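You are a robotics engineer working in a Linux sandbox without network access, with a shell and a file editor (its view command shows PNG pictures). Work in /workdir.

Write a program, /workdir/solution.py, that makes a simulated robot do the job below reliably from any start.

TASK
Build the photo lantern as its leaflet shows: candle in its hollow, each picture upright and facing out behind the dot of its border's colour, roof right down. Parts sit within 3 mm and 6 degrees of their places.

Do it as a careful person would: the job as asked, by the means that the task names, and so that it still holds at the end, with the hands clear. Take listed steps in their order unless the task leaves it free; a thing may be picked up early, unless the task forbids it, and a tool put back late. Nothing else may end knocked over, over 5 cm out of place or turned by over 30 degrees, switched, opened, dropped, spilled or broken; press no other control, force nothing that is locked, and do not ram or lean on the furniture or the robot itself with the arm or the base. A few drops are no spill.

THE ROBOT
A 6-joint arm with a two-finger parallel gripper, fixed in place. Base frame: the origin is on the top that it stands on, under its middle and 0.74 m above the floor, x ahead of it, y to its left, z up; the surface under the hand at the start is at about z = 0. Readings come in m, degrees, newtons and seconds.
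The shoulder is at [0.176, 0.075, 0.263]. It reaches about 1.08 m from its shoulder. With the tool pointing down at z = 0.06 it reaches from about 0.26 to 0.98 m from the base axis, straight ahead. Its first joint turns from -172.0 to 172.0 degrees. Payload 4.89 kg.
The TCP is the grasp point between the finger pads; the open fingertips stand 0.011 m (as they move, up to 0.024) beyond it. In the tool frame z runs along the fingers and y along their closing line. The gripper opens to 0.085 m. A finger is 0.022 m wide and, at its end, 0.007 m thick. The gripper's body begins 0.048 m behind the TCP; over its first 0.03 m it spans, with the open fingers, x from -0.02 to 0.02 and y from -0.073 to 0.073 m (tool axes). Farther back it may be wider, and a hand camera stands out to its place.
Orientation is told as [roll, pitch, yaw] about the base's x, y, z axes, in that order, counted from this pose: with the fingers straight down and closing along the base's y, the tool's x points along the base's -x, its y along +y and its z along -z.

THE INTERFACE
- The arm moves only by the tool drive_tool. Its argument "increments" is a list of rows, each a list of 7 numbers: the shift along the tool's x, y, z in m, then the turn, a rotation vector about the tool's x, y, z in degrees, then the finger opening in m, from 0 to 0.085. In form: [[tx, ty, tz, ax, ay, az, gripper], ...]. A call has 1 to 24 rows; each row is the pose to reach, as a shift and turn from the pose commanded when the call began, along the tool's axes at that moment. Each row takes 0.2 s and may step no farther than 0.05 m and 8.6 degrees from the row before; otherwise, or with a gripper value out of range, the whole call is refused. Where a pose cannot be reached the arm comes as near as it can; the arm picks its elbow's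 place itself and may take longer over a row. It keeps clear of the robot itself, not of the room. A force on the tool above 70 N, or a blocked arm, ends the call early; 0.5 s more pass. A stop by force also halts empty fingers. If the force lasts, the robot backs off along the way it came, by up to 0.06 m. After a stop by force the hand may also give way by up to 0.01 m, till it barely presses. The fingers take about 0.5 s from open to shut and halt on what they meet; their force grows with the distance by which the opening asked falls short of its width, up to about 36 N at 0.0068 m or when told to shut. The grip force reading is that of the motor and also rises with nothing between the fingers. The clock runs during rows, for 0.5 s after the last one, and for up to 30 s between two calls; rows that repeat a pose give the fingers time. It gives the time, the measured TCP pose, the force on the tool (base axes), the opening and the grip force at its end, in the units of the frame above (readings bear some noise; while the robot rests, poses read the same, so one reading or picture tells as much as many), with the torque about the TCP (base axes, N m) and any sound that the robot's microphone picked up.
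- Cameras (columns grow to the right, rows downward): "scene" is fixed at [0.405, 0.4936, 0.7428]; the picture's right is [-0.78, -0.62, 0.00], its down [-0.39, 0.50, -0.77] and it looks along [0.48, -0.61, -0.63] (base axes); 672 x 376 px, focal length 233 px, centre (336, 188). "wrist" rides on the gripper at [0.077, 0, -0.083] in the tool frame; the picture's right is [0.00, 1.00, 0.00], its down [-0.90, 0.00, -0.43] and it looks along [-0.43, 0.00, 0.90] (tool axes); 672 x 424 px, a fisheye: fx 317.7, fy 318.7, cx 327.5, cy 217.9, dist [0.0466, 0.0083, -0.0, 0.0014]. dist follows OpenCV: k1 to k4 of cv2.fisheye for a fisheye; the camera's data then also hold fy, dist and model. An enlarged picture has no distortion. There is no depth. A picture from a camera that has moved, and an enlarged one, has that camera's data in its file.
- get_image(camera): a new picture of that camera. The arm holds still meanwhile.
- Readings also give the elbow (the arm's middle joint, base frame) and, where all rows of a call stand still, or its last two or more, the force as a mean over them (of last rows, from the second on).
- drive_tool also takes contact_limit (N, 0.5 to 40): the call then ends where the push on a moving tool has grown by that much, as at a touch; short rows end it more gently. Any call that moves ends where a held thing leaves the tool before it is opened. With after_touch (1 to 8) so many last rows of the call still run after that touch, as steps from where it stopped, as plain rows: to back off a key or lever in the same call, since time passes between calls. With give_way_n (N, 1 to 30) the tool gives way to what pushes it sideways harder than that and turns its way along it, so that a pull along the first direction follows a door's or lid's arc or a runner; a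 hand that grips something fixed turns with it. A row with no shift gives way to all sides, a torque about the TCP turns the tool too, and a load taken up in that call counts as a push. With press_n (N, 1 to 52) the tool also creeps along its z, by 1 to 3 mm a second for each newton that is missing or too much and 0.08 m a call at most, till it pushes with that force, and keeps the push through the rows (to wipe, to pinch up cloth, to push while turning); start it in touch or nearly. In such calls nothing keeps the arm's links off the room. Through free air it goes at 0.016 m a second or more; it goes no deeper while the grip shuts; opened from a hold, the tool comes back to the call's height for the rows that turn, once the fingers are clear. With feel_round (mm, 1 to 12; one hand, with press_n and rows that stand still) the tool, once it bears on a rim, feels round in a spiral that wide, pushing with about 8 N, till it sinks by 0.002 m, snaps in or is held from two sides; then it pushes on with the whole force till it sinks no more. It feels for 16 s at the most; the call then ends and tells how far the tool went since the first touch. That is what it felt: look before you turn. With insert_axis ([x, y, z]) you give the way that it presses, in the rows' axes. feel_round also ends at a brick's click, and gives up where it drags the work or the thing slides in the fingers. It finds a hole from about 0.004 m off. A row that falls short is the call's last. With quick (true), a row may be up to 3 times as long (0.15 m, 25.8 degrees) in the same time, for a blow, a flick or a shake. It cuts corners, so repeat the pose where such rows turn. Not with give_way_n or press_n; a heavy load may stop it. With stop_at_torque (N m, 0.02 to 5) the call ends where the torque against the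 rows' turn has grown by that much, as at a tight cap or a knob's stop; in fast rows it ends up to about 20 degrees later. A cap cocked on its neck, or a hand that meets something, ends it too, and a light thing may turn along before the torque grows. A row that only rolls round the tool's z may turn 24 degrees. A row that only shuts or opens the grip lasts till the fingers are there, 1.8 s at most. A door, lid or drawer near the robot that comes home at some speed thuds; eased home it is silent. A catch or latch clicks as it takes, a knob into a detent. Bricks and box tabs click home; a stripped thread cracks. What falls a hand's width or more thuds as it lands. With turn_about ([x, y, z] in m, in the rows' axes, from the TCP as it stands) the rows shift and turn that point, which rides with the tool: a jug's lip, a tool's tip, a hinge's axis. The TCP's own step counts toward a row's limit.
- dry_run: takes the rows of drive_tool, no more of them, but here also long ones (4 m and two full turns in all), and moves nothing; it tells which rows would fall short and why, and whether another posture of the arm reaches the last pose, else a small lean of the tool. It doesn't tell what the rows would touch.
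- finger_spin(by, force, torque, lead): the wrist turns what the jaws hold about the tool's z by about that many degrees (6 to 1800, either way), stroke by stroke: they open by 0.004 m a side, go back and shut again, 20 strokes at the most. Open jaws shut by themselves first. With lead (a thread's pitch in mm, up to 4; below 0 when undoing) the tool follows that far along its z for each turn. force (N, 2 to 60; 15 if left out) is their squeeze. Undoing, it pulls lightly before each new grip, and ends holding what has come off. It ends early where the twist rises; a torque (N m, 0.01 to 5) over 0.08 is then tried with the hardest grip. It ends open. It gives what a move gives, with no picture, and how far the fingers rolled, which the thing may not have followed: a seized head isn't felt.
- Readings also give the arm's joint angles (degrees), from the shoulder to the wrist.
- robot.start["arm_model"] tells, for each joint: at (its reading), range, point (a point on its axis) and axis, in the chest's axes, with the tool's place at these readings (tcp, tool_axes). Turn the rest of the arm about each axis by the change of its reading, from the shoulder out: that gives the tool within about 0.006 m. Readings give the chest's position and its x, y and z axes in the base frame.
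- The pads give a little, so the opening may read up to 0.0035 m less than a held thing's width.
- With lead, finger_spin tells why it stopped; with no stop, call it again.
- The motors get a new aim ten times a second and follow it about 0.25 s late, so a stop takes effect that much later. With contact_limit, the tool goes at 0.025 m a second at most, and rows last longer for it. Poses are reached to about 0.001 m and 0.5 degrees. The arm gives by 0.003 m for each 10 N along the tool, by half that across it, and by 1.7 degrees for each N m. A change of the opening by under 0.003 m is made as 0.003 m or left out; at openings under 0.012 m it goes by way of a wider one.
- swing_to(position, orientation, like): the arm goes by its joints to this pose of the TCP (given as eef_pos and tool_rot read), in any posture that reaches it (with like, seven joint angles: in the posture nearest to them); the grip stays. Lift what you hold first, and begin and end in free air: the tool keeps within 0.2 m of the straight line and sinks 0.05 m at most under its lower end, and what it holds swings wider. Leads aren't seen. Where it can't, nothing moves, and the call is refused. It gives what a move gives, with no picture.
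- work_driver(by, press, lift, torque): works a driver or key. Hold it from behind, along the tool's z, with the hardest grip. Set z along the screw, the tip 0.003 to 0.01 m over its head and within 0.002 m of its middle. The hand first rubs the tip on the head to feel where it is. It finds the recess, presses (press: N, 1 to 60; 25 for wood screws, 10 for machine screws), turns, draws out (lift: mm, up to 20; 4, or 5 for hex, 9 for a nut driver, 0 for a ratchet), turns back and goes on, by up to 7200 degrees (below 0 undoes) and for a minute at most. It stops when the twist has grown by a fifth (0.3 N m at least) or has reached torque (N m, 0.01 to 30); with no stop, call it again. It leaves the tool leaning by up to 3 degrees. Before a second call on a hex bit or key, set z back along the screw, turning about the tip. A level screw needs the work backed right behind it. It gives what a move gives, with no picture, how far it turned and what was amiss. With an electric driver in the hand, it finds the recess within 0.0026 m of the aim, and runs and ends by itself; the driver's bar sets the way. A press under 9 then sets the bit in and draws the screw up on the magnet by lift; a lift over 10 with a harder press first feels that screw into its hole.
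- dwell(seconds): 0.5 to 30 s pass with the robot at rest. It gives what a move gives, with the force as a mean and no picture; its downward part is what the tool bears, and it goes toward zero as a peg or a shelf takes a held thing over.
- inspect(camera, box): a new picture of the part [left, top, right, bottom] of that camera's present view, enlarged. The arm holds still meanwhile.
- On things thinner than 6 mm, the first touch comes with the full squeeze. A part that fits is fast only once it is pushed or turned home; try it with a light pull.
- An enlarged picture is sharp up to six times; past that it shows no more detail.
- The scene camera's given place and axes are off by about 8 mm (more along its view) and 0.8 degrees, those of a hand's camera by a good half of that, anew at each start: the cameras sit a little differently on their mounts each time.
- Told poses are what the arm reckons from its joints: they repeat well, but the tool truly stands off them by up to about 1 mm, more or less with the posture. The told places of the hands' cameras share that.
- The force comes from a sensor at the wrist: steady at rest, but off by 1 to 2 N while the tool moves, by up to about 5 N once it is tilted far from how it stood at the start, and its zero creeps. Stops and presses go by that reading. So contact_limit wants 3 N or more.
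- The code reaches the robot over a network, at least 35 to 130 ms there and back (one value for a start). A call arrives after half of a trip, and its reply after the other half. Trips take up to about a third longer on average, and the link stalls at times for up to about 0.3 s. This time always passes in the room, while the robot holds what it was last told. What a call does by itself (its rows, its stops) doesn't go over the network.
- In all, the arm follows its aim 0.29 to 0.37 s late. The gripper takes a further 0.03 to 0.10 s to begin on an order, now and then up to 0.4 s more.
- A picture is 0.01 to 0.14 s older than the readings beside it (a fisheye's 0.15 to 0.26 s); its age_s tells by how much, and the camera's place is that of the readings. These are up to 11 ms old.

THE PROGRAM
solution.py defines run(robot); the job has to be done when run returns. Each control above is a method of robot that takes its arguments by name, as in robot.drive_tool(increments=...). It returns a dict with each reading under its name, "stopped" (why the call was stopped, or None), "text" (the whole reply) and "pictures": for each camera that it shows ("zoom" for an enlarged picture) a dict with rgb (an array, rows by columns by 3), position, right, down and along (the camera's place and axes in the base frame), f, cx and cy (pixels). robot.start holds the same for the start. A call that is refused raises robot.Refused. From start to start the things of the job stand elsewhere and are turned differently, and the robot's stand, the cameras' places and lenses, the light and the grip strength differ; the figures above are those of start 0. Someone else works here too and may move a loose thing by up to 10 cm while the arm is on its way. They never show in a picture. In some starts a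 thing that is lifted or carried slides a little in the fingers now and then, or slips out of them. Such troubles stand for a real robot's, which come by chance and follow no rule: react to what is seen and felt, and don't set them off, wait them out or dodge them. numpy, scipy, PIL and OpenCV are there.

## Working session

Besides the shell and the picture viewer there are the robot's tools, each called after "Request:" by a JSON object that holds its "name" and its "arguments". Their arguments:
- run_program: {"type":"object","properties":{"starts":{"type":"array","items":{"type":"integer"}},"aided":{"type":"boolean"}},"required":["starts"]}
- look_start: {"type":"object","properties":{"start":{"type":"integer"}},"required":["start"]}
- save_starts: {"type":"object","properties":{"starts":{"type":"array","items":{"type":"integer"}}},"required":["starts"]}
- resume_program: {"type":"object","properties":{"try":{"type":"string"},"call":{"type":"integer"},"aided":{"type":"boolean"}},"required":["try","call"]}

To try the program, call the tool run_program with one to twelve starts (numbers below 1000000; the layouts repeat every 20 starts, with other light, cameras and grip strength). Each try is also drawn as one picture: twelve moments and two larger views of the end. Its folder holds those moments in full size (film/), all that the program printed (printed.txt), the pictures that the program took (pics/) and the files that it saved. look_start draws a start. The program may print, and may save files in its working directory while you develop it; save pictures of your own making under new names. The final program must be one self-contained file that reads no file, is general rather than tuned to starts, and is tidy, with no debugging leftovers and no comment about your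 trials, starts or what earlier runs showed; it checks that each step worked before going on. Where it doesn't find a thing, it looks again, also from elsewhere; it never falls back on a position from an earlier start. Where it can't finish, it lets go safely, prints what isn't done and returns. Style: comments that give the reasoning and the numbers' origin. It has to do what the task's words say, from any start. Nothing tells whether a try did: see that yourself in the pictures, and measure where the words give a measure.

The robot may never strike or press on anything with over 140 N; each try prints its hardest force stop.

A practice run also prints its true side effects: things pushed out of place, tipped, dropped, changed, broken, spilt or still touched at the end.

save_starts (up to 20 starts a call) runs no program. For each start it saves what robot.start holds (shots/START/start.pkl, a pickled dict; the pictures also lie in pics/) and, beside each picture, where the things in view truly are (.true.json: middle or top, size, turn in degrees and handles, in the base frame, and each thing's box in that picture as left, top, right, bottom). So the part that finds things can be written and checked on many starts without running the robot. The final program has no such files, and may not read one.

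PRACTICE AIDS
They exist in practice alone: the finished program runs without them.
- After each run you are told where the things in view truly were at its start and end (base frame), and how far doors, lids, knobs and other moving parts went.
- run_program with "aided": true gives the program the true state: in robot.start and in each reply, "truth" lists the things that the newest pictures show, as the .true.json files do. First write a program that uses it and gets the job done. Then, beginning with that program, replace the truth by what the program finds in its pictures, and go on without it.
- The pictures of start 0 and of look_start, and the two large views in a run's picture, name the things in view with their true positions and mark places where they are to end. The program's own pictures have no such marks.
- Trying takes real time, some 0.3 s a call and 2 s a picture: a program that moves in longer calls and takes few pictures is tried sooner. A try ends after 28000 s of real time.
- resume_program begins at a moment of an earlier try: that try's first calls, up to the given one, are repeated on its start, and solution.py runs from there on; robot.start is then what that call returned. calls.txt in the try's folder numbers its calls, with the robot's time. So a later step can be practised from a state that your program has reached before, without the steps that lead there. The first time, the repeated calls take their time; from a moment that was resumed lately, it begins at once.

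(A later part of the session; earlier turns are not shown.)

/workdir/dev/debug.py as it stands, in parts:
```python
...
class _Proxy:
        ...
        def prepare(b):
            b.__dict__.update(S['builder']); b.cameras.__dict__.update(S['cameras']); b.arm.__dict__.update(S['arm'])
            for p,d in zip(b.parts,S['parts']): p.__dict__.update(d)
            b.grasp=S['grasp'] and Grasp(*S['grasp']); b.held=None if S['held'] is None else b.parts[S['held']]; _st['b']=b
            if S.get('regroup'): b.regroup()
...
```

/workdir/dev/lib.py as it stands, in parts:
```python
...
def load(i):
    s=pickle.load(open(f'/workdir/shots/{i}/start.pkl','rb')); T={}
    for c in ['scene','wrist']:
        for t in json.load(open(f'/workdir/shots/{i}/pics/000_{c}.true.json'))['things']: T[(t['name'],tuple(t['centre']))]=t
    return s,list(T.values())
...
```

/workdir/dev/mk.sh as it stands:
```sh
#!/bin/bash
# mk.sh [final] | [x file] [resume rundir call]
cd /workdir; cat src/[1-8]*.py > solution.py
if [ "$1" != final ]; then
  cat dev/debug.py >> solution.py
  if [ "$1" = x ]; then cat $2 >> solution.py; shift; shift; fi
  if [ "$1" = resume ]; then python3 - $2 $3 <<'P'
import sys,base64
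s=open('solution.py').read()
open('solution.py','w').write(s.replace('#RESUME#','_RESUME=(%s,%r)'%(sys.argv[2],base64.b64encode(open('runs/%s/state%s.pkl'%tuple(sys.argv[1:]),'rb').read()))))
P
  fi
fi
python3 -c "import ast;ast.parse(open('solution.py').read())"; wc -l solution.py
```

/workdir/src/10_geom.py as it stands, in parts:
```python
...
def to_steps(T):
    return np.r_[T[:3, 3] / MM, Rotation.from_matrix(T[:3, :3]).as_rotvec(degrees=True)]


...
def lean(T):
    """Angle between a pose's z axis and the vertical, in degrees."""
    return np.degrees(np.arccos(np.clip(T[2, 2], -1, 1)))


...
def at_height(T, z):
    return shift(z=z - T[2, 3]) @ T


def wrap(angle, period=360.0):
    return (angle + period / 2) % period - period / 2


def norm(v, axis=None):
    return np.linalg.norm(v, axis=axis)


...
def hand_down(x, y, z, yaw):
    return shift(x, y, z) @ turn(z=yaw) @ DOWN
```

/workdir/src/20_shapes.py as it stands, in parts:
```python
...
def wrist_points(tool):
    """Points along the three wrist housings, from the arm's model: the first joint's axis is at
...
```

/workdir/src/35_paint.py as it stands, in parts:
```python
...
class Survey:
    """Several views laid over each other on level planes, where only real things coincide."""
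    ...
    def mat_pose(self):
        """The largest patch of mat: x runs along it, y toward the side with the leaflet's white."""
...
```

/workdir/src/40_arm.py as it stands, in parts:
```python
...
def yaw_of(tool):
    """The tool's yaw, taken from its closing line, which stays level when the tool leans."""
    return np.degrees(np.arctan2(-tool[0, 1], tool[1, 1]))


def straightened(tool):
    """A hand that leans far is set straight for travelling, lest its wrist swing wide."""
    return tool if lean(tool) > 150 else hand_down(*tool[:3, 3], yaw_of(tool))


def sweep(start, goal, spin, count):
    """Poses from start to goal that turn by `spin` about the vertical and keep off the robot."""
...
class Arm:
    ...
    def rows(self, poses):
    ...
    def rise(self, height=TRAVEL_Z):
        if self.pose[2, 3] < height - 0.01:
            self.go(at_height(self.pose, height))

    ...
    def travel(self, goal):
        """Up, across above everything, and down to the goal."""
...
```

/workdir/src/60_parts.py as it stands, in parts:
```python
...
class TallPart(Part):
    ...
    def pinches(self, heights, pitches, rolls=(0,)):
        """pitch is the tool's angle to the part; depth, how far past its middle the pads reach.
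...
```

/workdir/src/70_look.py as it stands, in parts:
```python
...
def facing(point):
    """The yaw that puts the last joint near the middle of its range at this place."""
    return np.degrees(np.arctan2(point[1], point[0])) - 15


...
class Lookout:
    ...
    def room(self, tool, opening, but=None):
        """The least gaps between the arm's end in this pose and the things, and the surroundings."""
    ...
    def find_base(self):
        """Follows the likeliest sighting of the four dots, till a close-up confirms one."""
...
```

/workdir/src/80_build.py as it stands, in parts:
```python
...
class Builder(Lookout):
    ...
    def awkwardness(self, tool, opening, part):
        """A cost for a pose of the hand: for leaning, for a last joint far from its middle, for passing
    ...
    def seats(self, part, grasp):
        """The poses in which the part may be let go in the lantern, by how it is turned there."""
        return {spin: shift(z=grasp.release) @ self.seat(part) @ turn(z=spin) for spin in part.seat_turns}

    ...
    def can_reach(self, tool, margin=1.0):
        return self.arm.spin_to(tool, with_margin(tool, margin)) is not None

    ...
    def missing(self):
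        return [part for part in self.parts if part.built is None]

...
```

```bash
cd /workdir; grep -v "fit_all" runs/051_start159/log.txt | cut -c1-220 | awk '!/choose green pane/ || c++<12' | awk '!/-> None$/ || d++<12' | head -90
```

```text
   0.0 regroup (call 411)
 460.9 find_base 
 464.8        TRUTH held green pane: centre in tool [-24.3   -3.73  70.08] minus belief [-14.01  -3.9   17.2 ] tilt 24 (belief 10.3) dyaw 0.7
 464.8     match 001 confirms BASE [-0.11  0.02 -0.68  0.   -0.    0.03] share 1.00 n 73
 464.8 install green pane (call 416)
 464.8 reseat green pane 
 472.4       drive reseat {'contact_limit': 32} left [ 0.99 -0.45 28.35  0.08  1.5   0.1 ] F [-0.3, 0.0, 1.2] w 0.0024 stopped in row 12: touch []
 474.4 place green pane 
 477.4        TRUTH held green pane: centre in tool [-19.76  -2.99  70.41] minus belief [-9.57 -2.99 22.48] tilt 6 (belief 0.3) dyaw 0.3
 477.4     fit 002 look_at_held PANE [ 0.01 -0.01  0.01  0.03  0.03  0.03] share 0.15 n 54
 477.4   !! TROUBLE in place the green pane can't be made out in the fingers at [467.7 -46.  300. ]
 477.4   !! TROUBLE in install the green pane can't be made out in the fingers at [467.7 -46.  300. ]
 477.4 regroup (call 426)
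 477.4 find_base 
 481.5        TRUTH held green pane: centre in tool [-19.5   -2.85  70.7 ] minus belief [-9.31 -2.85 22.77] tilt 18 (belief 12.0) dyaw 0.5
 481.5     match 003 confirms BASE [-0.2  -0.2  -0.74  0.   -0.01 -0.01] share 1.00 n 74
 481.5 install green pane (call 430)
 481.5 reseat green pane 
 489.5       drive reseat {'contact_limit': 32} left [ 3.38 -0.49 25.02  0.16  1.6  -0.29] F [-0.2, 0.2, 1.8] w 0.0024 stopped in row 15: touch []
 489.5 let_go 
 492.8   !! TROUBLE in reseat the green pane is put down, to be taken anew at [437.8 100.  180.8]
 492.8   !! TROUBLE in install the green pane is put down, to be taken anew at [437.8 100.  180.8]
 492.8 regroup (call 437)
 494.4 find_base 
 496.5     match 004 confirms BASE [-0.1   0.51 -0.38  0.   -0.   -0.01] share 0.92 n 75
 496.5 install green pane (call 442)
 496.5 check green pane 
 498.4     match 005 locate_base BASE [ 0.76 -0.33 -0.68  0.    0.   -0.02] share 0.86 n 59
 498.4     fit 005 measure PANE [ 0.14 -0.2   0.1   0.03 -0.17 -0.44] share 0.11 n 71
 498.4     match 005 measure PANE [-0.24 -0.11 84.   -0.15  0.08  0.09] share 0.40 n 52
 502.4     match 006 locate_base BASE [-1.04 -0.08  0.13  0.    0.   -0.08] share 0.90 n 94
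 502.4     fit 006 measure PANE [-0.11 -0.22 -0.06  0.04 -0.1   0.38] share 0.27 n 63
 502.4     match 006 measure PANE [ 0.01  0.12 49.94  0.26 -0.19 -0.07] share 0.40 n 104
 509.6     match 007 locate_base BASE [ 0.62 -0.23  0.13  0.    0.    0.07] share 0.87 n 83
 509.6     fit 007 measure PANE [ 0.01 -0.07 -0.03  0.11  0.07 -0.46] share 0.28 n 64
 509.6     match 007 measure PANE [ 0.06  0.1  16.03 -0.11 -0.09  0.38] share 0.39 n 84
 509.6 pick green pane 
 509.6 seek green pane 
 524.1 examine green pane 
 553.0     match 016 right_way_up PANE [ 0.35  0.59  0.17 -0.09 -0.04 -0.03] share 0.74 n 93
 553.0     -> True ('centre', array([438.6 ,  49.97,  25.25]), 'lean 70.7', 'z', array([ 0.1 , -0.94,  0.33]), 'y', array([-0.03,  0.33,  0.94]))
 553.0        true minus belief [0.4  0.03 0.75] yaw -174.0 tilt 70
 553.0     -> None ('centre', array([438.6 ,  49.97,  25.25]), 'lean 70.7', 'z', array([ 0.1 , -0.94,  0.33]), 'y', array([-0.03,  0.33,  0.94]))
 553.0        true minus belief [0.4  0.03 0.75] yaw -174.0 tilt 70
 553.0 choose green pane 
 553.0     -> None
 553.0 lay_out green pane 
 553.0 choose green pane 
 553.0     -> None
 553.0 choose green pane 
 553.0     -> None
 553.0 choose green pane 
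 553.0     -> None
 553.0 drag green pane 
 696.3       drive drag {'contact_limit': 4} left [ 0.4   0.09 13.82  0.1   0.1   0.1 ] F [-0.1, 1.1, 2.1] w 0.0 stopped in row 11: touch []
 701.1       drive g {'press_n': 5} left [ -0.91  -0.92 -15.2    0.1   -0.1   -0.1 ] F [-0.8, -1.9, 3.8] w 0.0  []
 702.8 seek green pane 
 719.3 examine green pane 
 748.1     match 025 right_way_up PANE [ 0.26  0.57 -0.07 -0.05 -0.01 -0.09] share 0.73 n 93
 748.1     -> True ('centre', array([438.62,  49.83,  25.61]), 'lean 70.6', 'z', array([ 0.1 , -0.94,  0.33]), 'y', array([-0.03,  0.33,  0.94]))
 748.1        true minus belief [0.38 0.17 0.39] yaw -174.0 tilt 70
 748.1     -> None ('centre', array([438.62,  49.83,  25.61]), 'lean 70.6', 'z', array([ 0.1 , -0.94,  0.33]), 'y', array([-0.03,  0.33,  0.94]))
 748.1        true minus belief [0.38 0.17 0.39] yaw -174.0 tilt 70
 748.1 choose green pane 
 748.1     -> None
 748.1 lay_out green pane 
 748.1 choose green pane 
 748.1     -> None
 748.1 choose green pane 
 748.1     -> None
 748.1 choose green pane 
 748.1     -> None
 748.1 drag green pane 
 892.4       drive drag {'contact_limit': 4} left [-0.22  0.27 13.59  0.   -0.1  -0.2 ] F [0.0, 0.7, 1.4] w 0.0 stopped in row 12: touch []
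 897.1       drive g {'press_n': 5} left [  0.16  -0.74 -15.5    0.1    0.    -0.  ] F [-1.6, -2.3, 3.9] w 0.0  []
 898.9 seek green pane 
 915.3 examine green pane 
 944.1     match 034 right_way_up PANE [ 0.07  0.33 -0.2   0.01  0.04 -0.16] share 0.73 n 93
 944.1     -> True ('centre', array([438.79,  49.98,  25.73]), 'lean 70.6', 'z', array([ 0.1 , -0.94,  0.33]), 'y', array([-0.03,  0.33,  0.94]))
 944.1        true minus belief [0.21 0.02 0.27] yaw -174.0 tilt 70
 944.1     -> None ('centre', array([438.79,  49.98,  25.73]), 'lean 70.6', 'z', array([ 0.1 , -0.94,  0.33]), 'y', array([-0.03,  0.33,  0.94]))
 944.1        true minus belief [0.21 0.02 0.27] yaw -174.0 tilt 70
 944.1 choose green pane 
 944.1     -> None
 944.1 lay_out green pane 
 944.1 choose green pane 
 944.1     -> None
 944.1 choose green pane 
 944.1     -> None
 944.1 choose green pane 
```

```bash
cd /workdir && cat > dev/xreach.py <<'E'

def experiment(robot):
    b=Builder(robot); Builder.prepare(b); p=b.missing()[0]; arm=b.arm
    for g in p.pinches(p.pinch_heights[:1],(30,38,45,52)):
        if g.cost: continue
        tool=b.seats(p,g)[0]@g.tool; arm.opening=g.opening
        print('side %+d lean %.0f yaw %.0f'%(np.sign(g.tool[1,2]),180-lean(tool),yaw_of(tool)),'tcp',to_steps(tool)[:3].round(),'wrist',(wrist_points(tool)[0]*1000).round(),'cost %.0f'%b.awkwardness(tool,g.opening,p),'room',np.array(b.room(tool,g.opening,p))*1000)
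        start=straightened(at_height(arm.pose,.3)); over=at_height(tool,.3); short=wrap(yaw_of(tool)-yaw_of(arm.pose))
        for spin in short,short-np.copysign(360,short):
            r=robot.dry_run(increments=arm.rows([start,*sweep(start,straightened(over),spin,6),over,tool])); print('    ',round(spin),r['text'][:420].replace('\n',' | '))
E
dev/mk.sh x dev/xreach.py resume 051_start159 437
```

```text
1976 solution.py
```

Request:
{"name": "resume_program", "arguments": {"try": "051_start159", "call": 437, "aided": true}}

```text
start 159: the program ran to its end; ended at 500 s after 22 calls; force stops 0; side effects: none; picture: runs/052_start159/film.png
truly, at the start (base frame, m): plaster lantern base middle [0.494, -0.056, 0.022], turned 160.0 degrees; battery candle middle [0.497, 0.109, 0.027], turned -135.0 degrees; grooved post middle [0.714, 0.177, 0.073], turned -135.0 degrees; grooved post middle [0.675, 0.139, 0.073], turned -135.0 degrees; grooved post middle [0.637, 0.101, 0.073], turned -135.0 degrees; grooved post middle [0.599, 0.063, 0.073], turned -135.0 degrees; lake pane middle [0.287, -0.303, 0.058], turned -135.0 degrees; sunset pane middle [0.372, -0.218, 0.058], turned -135.0 degrees; daisy pane middle [0.291, -0.137, 0.058], turned -135.0 degrees; poppy pane middle [0.206, -0.222, 0.058], turned -135.0 degrees; lantern roof middle [0.549, 0.191, 0.043], turned 134.0 degrees
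truly, at the end (base frame, m): plaster lantern base middle [0.494, -0.056, 0.022], turned 160.0 degrees; battery candle middle [0.494, -0.055, 0.047], turned 145.0 degrees; grooved post middle [0.443, -0.08, 0.085], turned 159.0 degrees; grooved post middle [0.545, -0.032, 0.085], turned 160.0 degrees; grooved post middle [0.471, -0.004, 0.085], turned -110.0 degrees; grooved post middle [0.518, -0.107, 0.085], turned 160.0 degrees; lake pane middle [0.481, -0.094, 0.084], turned -20.0 degrees; sunset pane middle [0.532, -0.069, 0.084], turned 70.0 degrees; daisy pane middle [0.439, 0.048, 0.027], turned -174.0 degrees; poppy pane middle [0.206, -0.222, 0.058], turned -135.0 degrees; lantern roof middle [0.549, 0.191, 0.043], turned 134.0 degrees; photo lantern project board middle [0.444, -0.028, 0.013], turned -135.0 degrees; photo lantern leaflet middle [0.667, -0.213, 0.133], turned -135.0 degrees
t the shoulder); short by 0.002 m and 3.0 degrees; another posture of the arm reaches the last pose)
     181 would fall short: row 7, 8, 9 (row 7: joint 6 at its end (1 is at the shoulder); short by 0.002 m and 10.0 degrees; another posture of the arm reaches the last pose)
side +1 lean 52 yaw 160 tcp [465. -45. 169.] wrist [ 644. -111.  318.] cost 73 room [ 5.64 71.31]
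     -179 would fall short: row 8, 9 (row 8: joint 6 at its end (1 is at the shoulder); short by 0.002 m and 3.0 degrees; another posture of the arm reaches the last pose)
     181 would fall short: row 7, 8, 9 (row 7: joint 6 at its end (1 is at the shoulder); short by 0.002 m and 10.0 degrees; another posture of the arm reaches the last pose)
side -1 lean 30 yaw -20 tcp [450. -40. 176.] wrist [336.   2. 386.] cost 23 room [ 13.67 151.34]
     1 every row is in reach
     -359 would fall short: row 5, 6, 7 (row 5: joint 6 at its end (1 is at the shoulder); short by 0.001 m and 63.0 degrees; another posture of the arm reaches the last pose)
side -1 lean 38 yaw -20 tcp [449. -40. 174.] wrist [309.  12. 365.] cost 39 room [ 10.89 148.55]
     1 would fall short: row 9 (row 9: the arm would meet the robot's body; short by 0.037 m and 0.0 degrees; no clear posture reaches the last pose from here; it does with the tool turned by [-11.0, 4.0, -9.0] degrees about the base axes)
     -359 would fall short: row 5, 6, 7, 8, 9 (row 5: joint 6 at its end (1 is at the shoulder); short by 0.001 m and 59.0 degrees; no clear posture reaches the last pose from here; it does with the tool turned by [-11.0, 4.0, -9.0] degrees about the base axes)
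side -1 lean 45 yaw -20 tcp [448. -40. 172.] wrist [288.  19. 343.] cost 52 room [  8.63 145.6 ]
     1 would fall short: row 9 (row 9: the arm would meet the robot's body; short by 0.091 m and 0.0 degrees; another posture of the arm reaches the last pose)
     -359 would fall short: row 5, 6, 7, 8, 9 (row 5: joint 6 at its end (1 is at the shoulder); short by 0.001 m and 59.0 degrees; another posture of the arm reaches the last pose)
side -1 lean 52 yaw -20 tcp [448. -40. 169.] wrist [269.  26. 318.] cost 72 room [  5.65 128.29]
     1 would fall short: row 9 (row 9: the arm would meet the robot's body; short by 0.131 m and 1.0 degrees; another posture of the arm reaches the last pose)
     -359 would fall short: row 5, 6, 7, 8, 9 (row 5: joint 6 at its end (1 is at the shoulder); short by 0.001 m and 59.0 degrees; another posture of the arm reaches the last pose)
```

```bash
cd /workdir && cut -c1-260 runs/052_start159/printed.txt | head -14; python3 -c "
import pickle;s=pickle.load(open('shots/19/start.pkl','rb'));print(s['arm_model'])"
```

```text
side +1 lean 30 yaw 160 tcp [463. -45. 176.] wrist [577. -87. 386.] cost 29 room [ 13.73 120.89]
     -179 every row is in reach
     181 would fall short: row 7, 8, 9 (row 7: joint 6 at its end (1 is at the shoulder); short by 0.001 m and 12.0 degrees; no clear posture reaches the last pose from here; it does with the tool turned by [12.0, -4.0, -7.0] degrees about the base axes)
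side +1 lean 38 yaw 160 tcp [464. -45. 174.] wrist [604. -97. 365.] cost 44 room [ 10.94 105.93]
     -179 would fall short: row 9 (row 9: joint 6 at its end (1 is at the shoulder); short by 0.095 m and 1.0 degrees; another posture of the arm reaches the last pose)
     181 would fall short: row 7, 8, 9 (row 7: joint 6 at its end (1 is at the shoulder); short by 0.002 m and 10.0 degrees; another posture of the arm reaches the last pose)
side +1 lean 45 yaw 160 tcp [464. -45. 172.] wrist [ 625. -104.  343.] cost 57 room [ 8.68 94.74]
     -179 would fall short: row 8, 9 (row 8: joint 6 at its end (1 is at the shoulder); short by 0.002 m and 3.0 degrees; another posture of the arm reaches the last pose)
     181 would fall short: row 7, 8, 9 (row 7: joint 6 at its end (1 is at the shoulder); short by 0.002 m and 10.0 degrees; another posture of the arm reaches the last pose)
side +1 lean 52 yaw 160 tcp [465. -45. 169.] wrist [ 644. -111.  318.] cost 73 room [ 5.64 71.31]
     -179 would fall short: row 8, 9 (row 8: joint 6 at its end (1 is at the shoulder); short by 0.002 m and 3.0 degrees; another posture of the arm reaches the last pose)
     181 would fall short: row 7, 8, 9 (row 7: joint 6 at its end (1 is at the shoulder); short by 0.002 m and 10.0 degrees; another posture of the arm reaches the last pose)
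side -1 lean 30 yaw -20 tcp [450. -40. 176.] wrist [336.   2. 386.] cost 23 room [ 13.67 151.34]
     1 every row is in reach
{'at': [-44.13, 0.67, 0.0, 108.38, 109.01, 89.97, -44.16], 'range': [[-170.0, 170.0], [-95.0, 112.0], [0.0, 0.0], [2.0, 164.0], [-66.0, 273.0], [-170.0, 170.0], [-175.0, 175.0]], 'point': [[0.06, 0.0, 0.0], [0.1561, 0.099, 0.0], [0.1561, 0.099, 0.0], [0.0684, 0.0016, 0.425], [0.3344, -0.2564, 0.2971], [0.4228, -0.1653, 0.2971], [0.4946, -0.2348, 0.197]], 'axis': [[0.0, 0.0, 1.0], [0.6963, 0.7177, 0.0], [0.0, 0.0, 0.0], [0.6963, 0.7177, 0.0], [-0.6963, -0.7177, 0.0], [-0.7177, 0.6963, 0.0006], [0.0, 0.0008, -1.0]], 'slides': [False, False, False, False, False, False, False], 'tcp': [0.4946, -0.2347, 0.055], 'tool_axes': [[-1.0, -0.0006, 0.0], [-0.0006, 1.0, 0.0008], [0.0, 0.0008, -1.0]]}
```

```bash
cd /workdir && cat > dev/xreach.py <<'E'

def experiment(robot):
    b=Builder(robot); _st['b']=b; b.arm.rise(); b.find_base(); arm=b.arm
    survey=Survey(b.survey(),b.base[:3,3],0.55,0.003); b.mat=survey.mat_pose()
    arm.travel(hand_down(*b.base[:2,3],.3,facing(b.base[:3,3])))
    for p in b.parts[:5]: p.built=p.seat
    out='r %.0f'%(norm(b.base[:2,3])*1000)
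    for p in b.parts[5:9]:
        out+=' '+p.name[0]+':'
        for k,g in enumerate(g for g in p.pinches(p.pinch_heights[:1],(30,34,38,45,52)) if not g.cost):
            tool=b.seats(p,g)[0]@g.tool; arm.opening=g.opening
            out+='/'*(k==5)+('w' if b.awkwardness(tool,g.opening,p)==np.inf else 'O' if b.can_reach(tool,0.2) else '.')
        p.built=p.seat
    print(out)
E
dev/mk.sh x dev/xreach.py
```

```text
1980 solution.py
```

Request:
{"name": "run_program", "arguments": {"starts": [0,1,2,3,4,5,6,7,8,9]}}

```text
start 0: the program ran to its end; ended at 27 s after 65 calls; force stops 0; side effects: none; picture: runs/053_start0/film.png
truly, at the start (base frame, m): plaster lantern base middle [0.48, 0.009, 0.022], turned 47.0 degrees; battery candle middle [0.56, 0.161, 0.027], turned -50.0 degrees; grooved post middle [0.749, 0.213, 0.073], turned -135.0 degrees; grooved post middle [0.711, 0.175, 0.073], turned -135.0 degrees; grooved post middle [0.672, 0.136, 0.073], turned -135.0 degrees; grooved post middle [0.634, 0.098, 0.073], turned -135.0 degrees; lake pane middle [0.323, -0.268, 0.058], turned -135.0 degrees; sunset pane middle [0.408, -0.183, 0.058], turned -135.0 degrees; daisy pane middle [0.326, -0.101, 0.058], turned -135.0 degrees; poppy pane middle [0.241, -0.186, 0.058], turned -135.0 degrees; lantern roof middle [0.603, 0.244, 0.043], turned -135.0 degrees; photo lantern leaflet middle [0.701, -0.186, 0.133], turned -136.0 degrees
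truly, at the end (base frame, m): plaster lantern base middle [0.48, 0.009, 0.022], turned 47.0 degrees; battery candle middle [0.56, 0.161, 0.027], turned -50.0 degrees; grooved post middle [0.749, 0.213, 0.073], turned -135.0 degrees; grooved post middle [0.711, 0.175, 0.073], turned -135.0 degrees; grooved post middle [0.672, 0.136, 0.073], turned -135.0 degrees; grooved post middle [0.634, 0.098, 0.073], turned -135.0 degrees; lake pane middle [0.323, -0.268, 0.058], turned -135.0 degrees; sunset pane middle [0.408, -0.183, 0.058], turned -135.0 degrees; daisy pane middle [0.326, -0.101, 0.058], turned -135.0 degrees; poppy pane middle [0.241, -0.186, 0.058], turned -135.0 degrees; lantern roof middle [0.603, 0.244, 0.043], turned -135.0 degrees; photo lantern project board middle [0.479, 0.007, 0.013], turned -135.0 degrees; photo lantern leaflet middle [0.701, -0.186, 0.133], turned -136.0 degrees
r 479 b:OOOOO/OOOOO o:OOOOO/OOOOO g:OOOOO/OOOOO r:OOOOO/OOOOO

start 1: the program ran to its end; ended at 29 s after 66 calls; force stops 0; side effects: none; picture: runs/053_start1/film.png
truly, at the start (base frame, m): plaster lantern base middle [0.418, -0.357, 0.022], turned -109.0 degrees; battery candle middle [0.59, -0.261, 0.027], turned 31.0 degrees; grooved post middle [0.78, -0.379, 0.073], turned -180.0 degrees; grooved post middle [0.726, -0.379, 0.073], turned -180.0 degrees; grooved post middle [0.672, -0.379, 0.073], turned -180.0 degrees; grooved post middle [0.618, -0.379, 0.073], turned -180.0 degrees; lake pane middle [0.139, -0.417, 0.058], turned -180.0 degrees; sunset pane middle [0.259, -0.417, 0.058], turned -180.0 degrees; daisy pane middle [0.259, -0.302, 0.058], turned -180.0 degrees; poppy pane middle [0.139, -0.302, 0.058], turned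 -180.0 degrees; lantern roof middle [0.699, -0.254, 0.043], turned -180.0 degrees; photo lantern project board middle [0.444, -0.334, 0.013], turned -180.0 degrees
truly, at the end (base frame, m): plaster lantern base middle [0.418, -0.357, 0.022], turned -109.0 degrees; battery candle middle [0.59, -0.261, 0.027], turned 31.0 degrees; grooved post middle [0.78, -0.379, 0.073], turned -180.0 degrees; grooved post middle [0.726, -0.379, 0.073], turned -180.0 degrees; grooved post middle [0.672, -0.379, 0.073], turned -180.0 degrees; grooved post middle [0.618, -0.379, 0.073], turned -180.0 degrees; lake pane middle [0.139, -0.417, 0.058], turned -180.0 degrees; sunset pane middle [0.259, -0.417, 0.058], turned -180.0 degrees; daisy pane middle [0.259, -0.302, 0.058], turned -180.0 degrees; poppy pane middle [0.139, -0.302, 0.058], turned -180.0 degrees; lantern roof middle [0.699, -0.254, 0.043], turned -180.0 degrees; photo lantern project board middle [0.444, -0.334, 0.013], turned -180.0 degrees; photo lantern leaflet middle [0.444, -0.619, 0.133], turned -180.0 degrees
r 547 b:OOOOO/OOOOO o:OOOOO/OOOOO g:OOOOO/OOOOO r:OOOOO/OOOOO

start 2: the program ran to its end; ended at 29 s after 64 calls; force stops 0; side effects: none; picture: runs/053_start2/film.png
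truly, at the start (base frame, m): plaster lantern base middle [0.332, -0.562, 0.022], turned 93.0 degrees; battery candle middle [0.225, -0.463, 0.027], turned 120.0 degrees; grooved post middle [0.321, -0.171, 0.073], turned -90.0 degrees; grooved post middle [0.321, -0.225, 0.073], turned -90.0 degrees; grooved post middle [0.321, -0.279, 0.073], turned -90.0 degrees; grooved post middle [0.321, -0.333, 0.073], turned -90.0 degrees; lake pane middle [0.359, -0.812, 0.058], turned -90.0 degrees; sunset pane middle [0.359, -0.692, 0.058], turned -90.0 degrees; daisy pane middle [0.244, -0.692, 0.058], turned -90.0 degrees; poppy pane middle [0.244, -0.812, 0.058], turned -90.0 degrees; lantern roof middle [0.196, -0.252, 0.043], turned -90.0 degrees
truly, at the end (base frame, m): plaster lantern base middle [0.332, -0.562, 0.022], turned 93.0 degrees; battery candle middle [0.225, -0.463, 0.027], turned 120.0 degrees; grooved post middle [0.321, -0.225, 0.073], turned -90.0 degrees; grooved post middle [0.321, -0.279, 0.073], turned -90.0 degrees; grooved post middle [0.321, -0.333, 0.073], turned -90.0 degrees; lake pane middle [0.359, -0.812, 0.058], turned -90.0 degrees; sunset pane middle [0.359, -0.692, 0.058], turned -90.0 degrees; daisy pane middle [0.244, -0.692, 0.058], turned -90.0 degrees; poppy pane middle [0.244, -0.812, 0.058], turned -90.0 degrees; lantern roof middle [0.196, -0.252, 0.043], turned -90.0 degrees; photo lantern project board middle [0.276, -0.507, 0.013], turned -90.0 degrees; photo lantern leaflet middle [0.561, -0.559, 0.133], turned -89.0 degrees
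r 653 b:OOOOO/OOOOO o:OOOOO/OOOOO g:OOOOO/OOOOO r:OOOOO/OOOOw

start 3: the program ran to its end; ended at 27 s after 65 calls; force stops 0; side effects: none; picture: runs/053_start3/film.png
truly, at the start (base frame, m): plaster lantern base middle [0.574, -0.001, 0.022], turned -178.0 degrees; battery candle middle [0.543, 0.182, 0.027], turned -144.0 degrees; grooved post middle [0.749, 0.213, 0.073], turned -135.0 degrees; grooved post middle [0.711, 0.175, 0.073], turned -135.0 degrees; grooved post middle [0.672, 0.136, 0.073], turned -135.0 degrees; grooved post middle [0.634, 0.098, 0.073], turned -135.0 degrees; lake pane middle [0.323, -0.268, 0.058], turned -135.0 degrees; sunset pane middle [0.408, -0.183, 0.058], turned -135.0 degrees; daisy pane middle [0.326, -0.101, 0.058], turned -135.0 degrees; poppy pane middle [0.241, -0.186, 0.058], turned -135.0 degrees; lantern roof middle [0.641, 0.227, 0.043], turned -126.0 degrees; photo lantern leaflet middle [0.643, -0.245, 0.133], turned -135.0 degrees; photo lantern project board middle [0.479, 0.007, 0.013], turned -135.0 degrees
truly, at the end (base frame, m): plaster lantern base middle [0.574, -0.001, 0.022], turned -178.0 degrees; battery candle middle [0.543, 0.182, 0.027], turned -144.0 degrees; grooved post middle [0.749, 0.213, 0.073], turned -135.0 degrees; grooved post middle [0.711, 0.175, 0.073], turned -135.0 degrees; grooved post middle [0.672, 0.136, 0.073], turned -135.0 degrees; grooved post middle [0.634, 0.098, 0.073], turned -135.0 degrees; lake pane middle [0.323, -0.268, 0.058], turned -135.0 degrees; sunset pane middle [0.408, -0.183, 0.058], turned -135.0 degrees; daisy pane middle [0.326, -0.101, 0.058], turned -135.0 degrees; poppy pane middle [0.241, -0.186, 0.058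], turned -135.0 degrees; lantern roof middle [0.641, 0.227, 0.043], turned -126.0 degrees; photo lantern project board middle [0.479, 0.007, 0.013], turned -135.0 degrees; photo lantern leaflet middle [0.643, -0.245, 0.133], turned -135.0 degrees
r 578 b:OOOOO/OOOOO o:OOOOO/OOOOO g:OOOOO/OOOOO r:OOOOO/OOOOO

start 4: the program ran to its end; ended at 26 s after 64 calls; force stops 0; side effects: none; picture: runs/053_start4/film.png
truly, at the start (base frame, m): plaster lantern base middle [0.509, -0.037, 0.022], turned 53.0 degrees; battery candle middle [0.535, 0.167, 0.027], turned 163.0 degrees; grooved post middle [0.749, 0.213, 0.073], turned -135.0 degrees; grooved post middle [0.711, 0.175, 0.073], turned -135.0 degrees; grooved post middle [0.672, 0.136, 0.073], turned -135.0 degrees; grooved post middle [0.634, 0.098, 0.073], turned -135.0 degrees; lake pane middle [0.323, -0.268, 0.058], turned -135.0 degrees; sunset pane middle [0.408, -0.183, 0.058], turned -135.0 degrees; daisy pane middle [0.326, -0.101, 0.058], turned -135.0 degrees; poppy pane middle [0.241, -0.186, 0.058], turned -135.0 degrees; lantern roof middle [0.603, 0.244, 0.043], turned -135.0 degrees; photo lantern leaflet middle [0.705, -0.175, 0.133], turned -136.0 degrees; photo lantern project board middle [0.479, 0.007, 0.013], turned -135.0 degrees
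truly, at the end (base frame, m): plaster lantern base middle [0.509, -0.037, 0.022], turned 53.0 degrees; battery candle middle [0.535, 0.167, 0.027], turned 163.0 degrees; grooved post middle [0.749, 0.213, 0.073], turned -135.0 degrees; grooved post middle [0.711, 0.175, 0.073], turned -135.0 degrees; grooved post middle [0.672, 0.136, 0.073], turned -135.0 degrees; grooved post middle [0.634, 0.098, 0.073], turned -135.0 degrees; lake pane middle [0.323, -0.268, 0.058], turned -135.0 degrees; sunset pane middle [0.408, -0.183, 0.058], turned -135.0 degrees; daisy pane middle [0.326, -0.101, 0.058], turned -135.0 degrees; poppy pane middle [0.241, -0.186, 0.058], turned -135.0 degrees; lantern roof middle [0.603, 0.244, 0.043], turned -135.0 degrees; photo lantern project board middle [0.479, 0.007, 0.013], turned -135.0 degrees; photo lantern leaflet middle [0.705, -0.175, 0.133], turned -136.0 degrees
r 509 b:OOOOO/OOOOO o:OOOOO/OOOOO g:OOOOO/OOOOO r:OOOOO/OOOOw

start 5: the program ran to its end; ended at 27 s after 65 calls; force stops 0; side effects: none; picture: runs/053_start5/film.png
truly, at the start (base frame, m): plaster lantern base middle [0.391, -0.32, 0.022], turned 102.0 degrees; battery candle middle [0.597, -0.258, 0.027], turned -43.0 degrees; grooved post middle [0.776, -0.378, 0.073], turned 180.0 degrees; grooved post middle [0.722, -0.378, 0.073], turned 180.0 degrees; grooved post middle [0.668, -0.378, 0.073], turned 180.0 degrees; grooved post middle [0.614, -0.378, 0.073], turned 180.0 degrees; lake pane middle [0.135, -0.416, 0.058], turned 180.0 degrees; sunset pane middle [0.255, -0.416, 0.058], turned 180.0 degrees; daisy pane middle [0.255, -0.301, 0.058], turned 180.0 degrees; poppy pane middle [0.135, -0.301, 0.058], turned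 180.0 degrees; lantern roof middle [0.695, -0.253, 0.043], turned 180.0 degrees; photo lantern project board middle [0.44, -0.333, 0.013], turned 180.0 degrees
truly, at the end (base frame, m): plaster lantern base middle [0.391, -0.32, 0.022], turned 102.0 degrees; battery candle middle [0.597, -0.258, 0.027], turned -43.0 degrees; grooved post middle [0.776, -0.378, 0.073], turned 180.0 degrees; grooved post middle [0.722, -0.378, 0.073], turned 180.0 degrees; grooved post middle [0.668, -0.378, 0.073], turned 180.0 degrees; grooved post middle [0.614, -0.378, 0.073], turned 180.0 degrees; lake pane middle [0.135, -0.416, 0.058], turned 180.0 degrees; sunset pane middle [0.255, -0.416, 0.058], turned 180.0 degrees; daisy pane middle [0.255, -0.301, 0.058], turned 180.0 degrees; poppy pane middle [0.135, -0.301, 0.058], turned 180.0 degrees; lantern roof middle [0.695, -0.253, 0.043], turned 180.0 degrees; photo lantern project board middle [0.44, -0.333, 0.013], turned 180.0 degrees; photo lantern leaflet middle [0.386, -0.624, 0.133], turned 179.0 degrees
r 501 b:OOOOO/OOOOO o:OOOOO/OOOOO g:OOOOO/OOOOO r:OOOOO/OOOOO

start 6: the program ran to its end; ended at 30 s after 61 calls; force stops 0; side effects: none; picture: runs/053_start6/film.png
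truly, at the start (base frame, m): plaster lantern base middle [0.412, -0.423, 0.022], turned 6.0 degrees; battery candle middle [0.544, -0.263, 0.027], turned 157.0 degrees; grooved post middle [0.803, -0.361, 0.073], turned -179.0 degrees; grooved post middle [0.749, -0.362, 0.073], turned -179.0 degrees; grooved post middle [0.695, -0.364, 0.073], turned -179.0 degrees; grooved post middle [0.641, -0.365, 0.073], turned -179.0 degrees; lake pane middle [0.164, -0.415, 0.058], turned -179.0 degrees; sunset pane middle [0.283, -0.412, 0.058], turned -179.0 degrees; daisy pane middle [0.281, -0.297, 0.058], turned -179.0 degrees; poppy pane middle [0.161, -0.3, 0.058], turned -179.0 degrees; lantern roof middle [0.704, -0.248, 0.043], turned 178.0 degrees; photo lantern project board middle [0.466, -0.324, 0.013], turned -179.0 degrees; photo lantern leaflet middle [0.461, -0.628, 0.133], turned -180.0 degrees
truly, at the end (base frame, m): plaster lantern base middle [0.412, -0.423, 0.022], turned 6.0 degrees; battery candle middle [0.544, -0.263, 0.027], turned 157.0 degrees; grooved post middle [0.803, -0.361, 0.073], turned -179.0 degrees; grooved post middle [0.749, -0.362, 0.073], turned -179.0 degrees; grooved post middle [0.695, -0.364, 0.073], turned -179.0 degrees; grooved post middle [0.641, -0.365, 0.073], turned -179.0 degrees; lake pane middle [0.164, -0.415, 0.058], turned -179.0 degrees; sunset pane middle [0.283, -0.412, 0.058], turned -179.0 degrees; daisy pane middle [0.281, -0.297, 0.058], turned -179.0 degrees; poppy pane middle [0.161, -0.3, 0.058], turned -179.0 degrees; lantern roof middle [0.704, -0.248, 0.043], turned 178.0 degrees; photo lantern leaflet middle [0.461, -0.628, 0.133], turned -180.0 degrees; photo lantern project board middle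 [0.466, -0.324, 0.013], turned -179.0 degrees
r 595 b:OOOOO/OOOOO o:OOOOO/OOOOO g:OOOOO/OOOOO r:OOOOO/Owwww

start 7: the program ran to its end; ended at 27 s after 64 calls; force stops 0; side effects: none; picture: runs/053_start7/film.png
truly, at the start (base frame, m): plaster lantern base middle [0.426, -0.401, 0.022], turned 165.0 degrees; battery candle middle [0.598, -0.263, 0.027], turned -179.0 degrees; grooved post middle [0.802, -0.363, 0.073], turned -179.0 degrees; grooved post middle [0.748, -0.365, 0.073], turned -179.0 degrees; grooved post middle [0.694, -0.366, 0.073], turned -179.0 degrees; grooved post middle [0.64, -0.367, 0.073], turned -179.0 degrees; lake pane middle [0.162, -0.416, 0.058], turned -179.0 degrees; sunset pane middle [0.282, -0.413, 0.058], turned -179.0 degrees; daisy pane middle [0.279, -0.298, 0.058], turned -179.0 degrees; poppy pane middle [0.159, -0.301, 0.058], turned -179.0 degrees; lantern roof middle [0.701, -0.255, 0.043], turned 89.0 degrees; photo lantern project board middle [0.465, -0.326, 0.013], turned -179.0 degrees; photo lantern leaflet middle [0.431, -0.629, 0.133], turned 180.0 degrees
truly, at the end (base frame, m): plaster lantern base middle [0.426, -0.401, 0.022], turned 165.0 degrees; battery candle middle [0.598, -0.263, 0.027], turned -179.0 degrees; grooved post middle [0.802, -0.363, 0.073], turned -179.0 degrees; grooved post middle [0.748, -0.365, 0.073], turned -179.0 degrees; grooved post middle [0.694, -0.366, 0.073], turned -179.0 degrees; grooved post middle [0.64, -0.367, 0.073], turned -179.0 degrees; lake pane middle [0.162, -0.416, 0.058], turned -179.0 degrees; sunset pane middle [0.282, -0.413, 0.058], turned -179.0 degrees; daisy pane middle [0.279, -0.298, 0.058], turned -179.0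 degrees; poppy pane middle [0.159, -0.301, 0.058], turned -179.0 degrees; lantern roof middle [0.701, -0.255, 0.043], turned 89.0 degrees; photo lantern project board middle [0.465, -0.326, 0.013], turned -179.0 degrees; photo lantern leaflet middle [0.431, -0.629, 0.133], turned 180.0 degrees
r 587 b:OOOOO/OOOOw o:OOOOO/OOOOO g:OOOOO/OOOOO r:OOOOO/OOOOO

start 8: the program ran to its end; ended at 32 s after 66 calls; force stops 0; side effects: none; picture: runs/053_start8/film.png
truly, at the start (base frame, m): plaster lantern base middle [0.452, -0.359, 0.022], turned 40.0 degrees; battery candle middle [0.579, -0.274, 0.027], turned -180.0 degrees; grooved post middle [0.78, -0.379, 0.073], turned -180.0 degrees; grooved post middle [0.726, -0.379, 0.073], turned 180.0 degrees; grooved post middle [0.672, -0.379, 0.073], turned -180.0 degrees; grooved post middle [0.618, -0.379, 0.073], turned -180.0 degrees; lake pane middle [0.139, -0.417, 0.058], turned -180.0 degrees; sunset pane middle [0.259, -0.417, 0.058], turned -180.0 degrees; daisy pane middle [0.259, -0.302, 0.058], turned -180.0 degrees; poppy pane middle [0.139, -0.302, 0.058], turned -180.0 degrees; lantern roof middle [0.699, -0.254, 0.043], turned -180.0 degrees; photo lantern project board middle [0.444, -0.334, 0.013], turned -180.0 degrees; photo lantern leaflet middle [0.441, -0.616, 0.133], turned 180.0 degrees
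truly, at the end (base frame, m): plaster lantern base middle [0.452, -0.359, 0.022], turned 40.0 degrees; battery candle middle [0.579, -0.274, 0.027], turned -180.0 degrees; grooved post middle [0.78, -0.379, 0.073], turned -180.0 degrees; grooved post middle [0.726, -0.379, 0.073], turned 180.0 degrees; grooved post middle [0.672, -0.379, 0.073], turned -180.0 degrees; grooved post middle [0.618, -0.379, 0.073], turned -180.0 degrees; lake pane middle [0.139, -0.417, 0.058], turned -180.0 degrees; sunset pane middle [0.259, -0.417, 0.058], turned -180.0 degrees; daisy pane middle [0.259, -0.302, 0.058], turned -180.0 degrees; poppy pane middle [0.139, -0.302, 0.058], turned -180.0 degrees; lantern roof middle [0.699, -0.254, 0.043], turned -180.0 degrees; photo lantern project board middle [0.444, -0.334, 0.013], turned -180.0 degrees; photo lantern leaflet middle [0.441, -0.616, 0.133], turned 180.0 degrees
r 580 b:OOOOO/OOOOO o:OOOOO/OOOOO g:OOOOO/OOOOO r:OOOOO/OOOOO

start 9: the program ran to its end; ended at 30 s after 67 calls; force stops 0; side effects: none; picture: runs/053_start9/film.png
truly, at the start (base frame, m): plaster lantern base middle [0.443, -0.079, 0.022], turned -65.0 degrees; battery candle middle [0.458, 0.09, 0.027], turned 162.0 degrees; grooved post middle [0.714, 0.177, 0.073], turned -135.0 degrees; grooved post middle [0.675, 0.139, 0.073], turned -135.0 degrees; grooved post middle [0.637, 0.101, 0.073], turned -135.0 degrees; grooved post middle [0.599, 0.063, 0.073], turned -135.0 degrees; lake pane middle [0.287, -0.303, 0.058], turned -135.0 degrees; sunset pane middle [0.372, -0.218, 0.058], turned -135.0 degrees; daisy pane middle [0.291, -0.137, 0.058], turned -135.0 degrees; poppy pane middle [0.206, -0.222, 0.058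], turned -135.0 degrees; lantern roof middle [0.568, 0.208, 0.043], turned -135.0 degrees; photo lantern project board middle [0.444, -0.028, 0.013], turned -135.0 degrees; photo lantern leaflet middle [0.621, -0.261, 0.133], turned -134.0 degrees
truly, at the end (base frame, m): plaster lantern base middle [0.443, -0.079, 0.022], turned -65.0 degrees; battery candle middle [0.458, 0.09, 0.027], turned 162.0 degrees; grooved post middle [0.714, 0.177, 0.073], turned -135.0 degrees; grooved post middle [0.675, 0.139, 0.073], turned -135.0 degrees; grooved post middle [0.637, 0.101, 0.073], turned -135.0 degrees; grooved post middle [0.599, 0.063, 0.073], turned -135.0 degrees; lake pane middle [0.287, -0.303, 0.058], turned -135.0 degrees; sunset pane middle [0.372, -0.218, 0.058], turned -135.0 degrees; daisy pane middle [0.291, -0.137, 0.058], turned -135.0 degrees; poppy pane middle [0.206, -0.222, 0.058], turned -135.0 degrees; lantern roof middle [0.568, 0.208, 0.043], turned -135.0 degrees; photo lantern project board middle [0.444, -0.028, 0.013], turned -135.0 degrees; photo lantern leaflet middle [0.621, -0.261, 0.133], turned -134.0 degrees
r 446 b:OOOOO/OOOOO o:OOOOO/OOOOO g:OOOOO/OOOOO r:OOOOO/OOO..
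```

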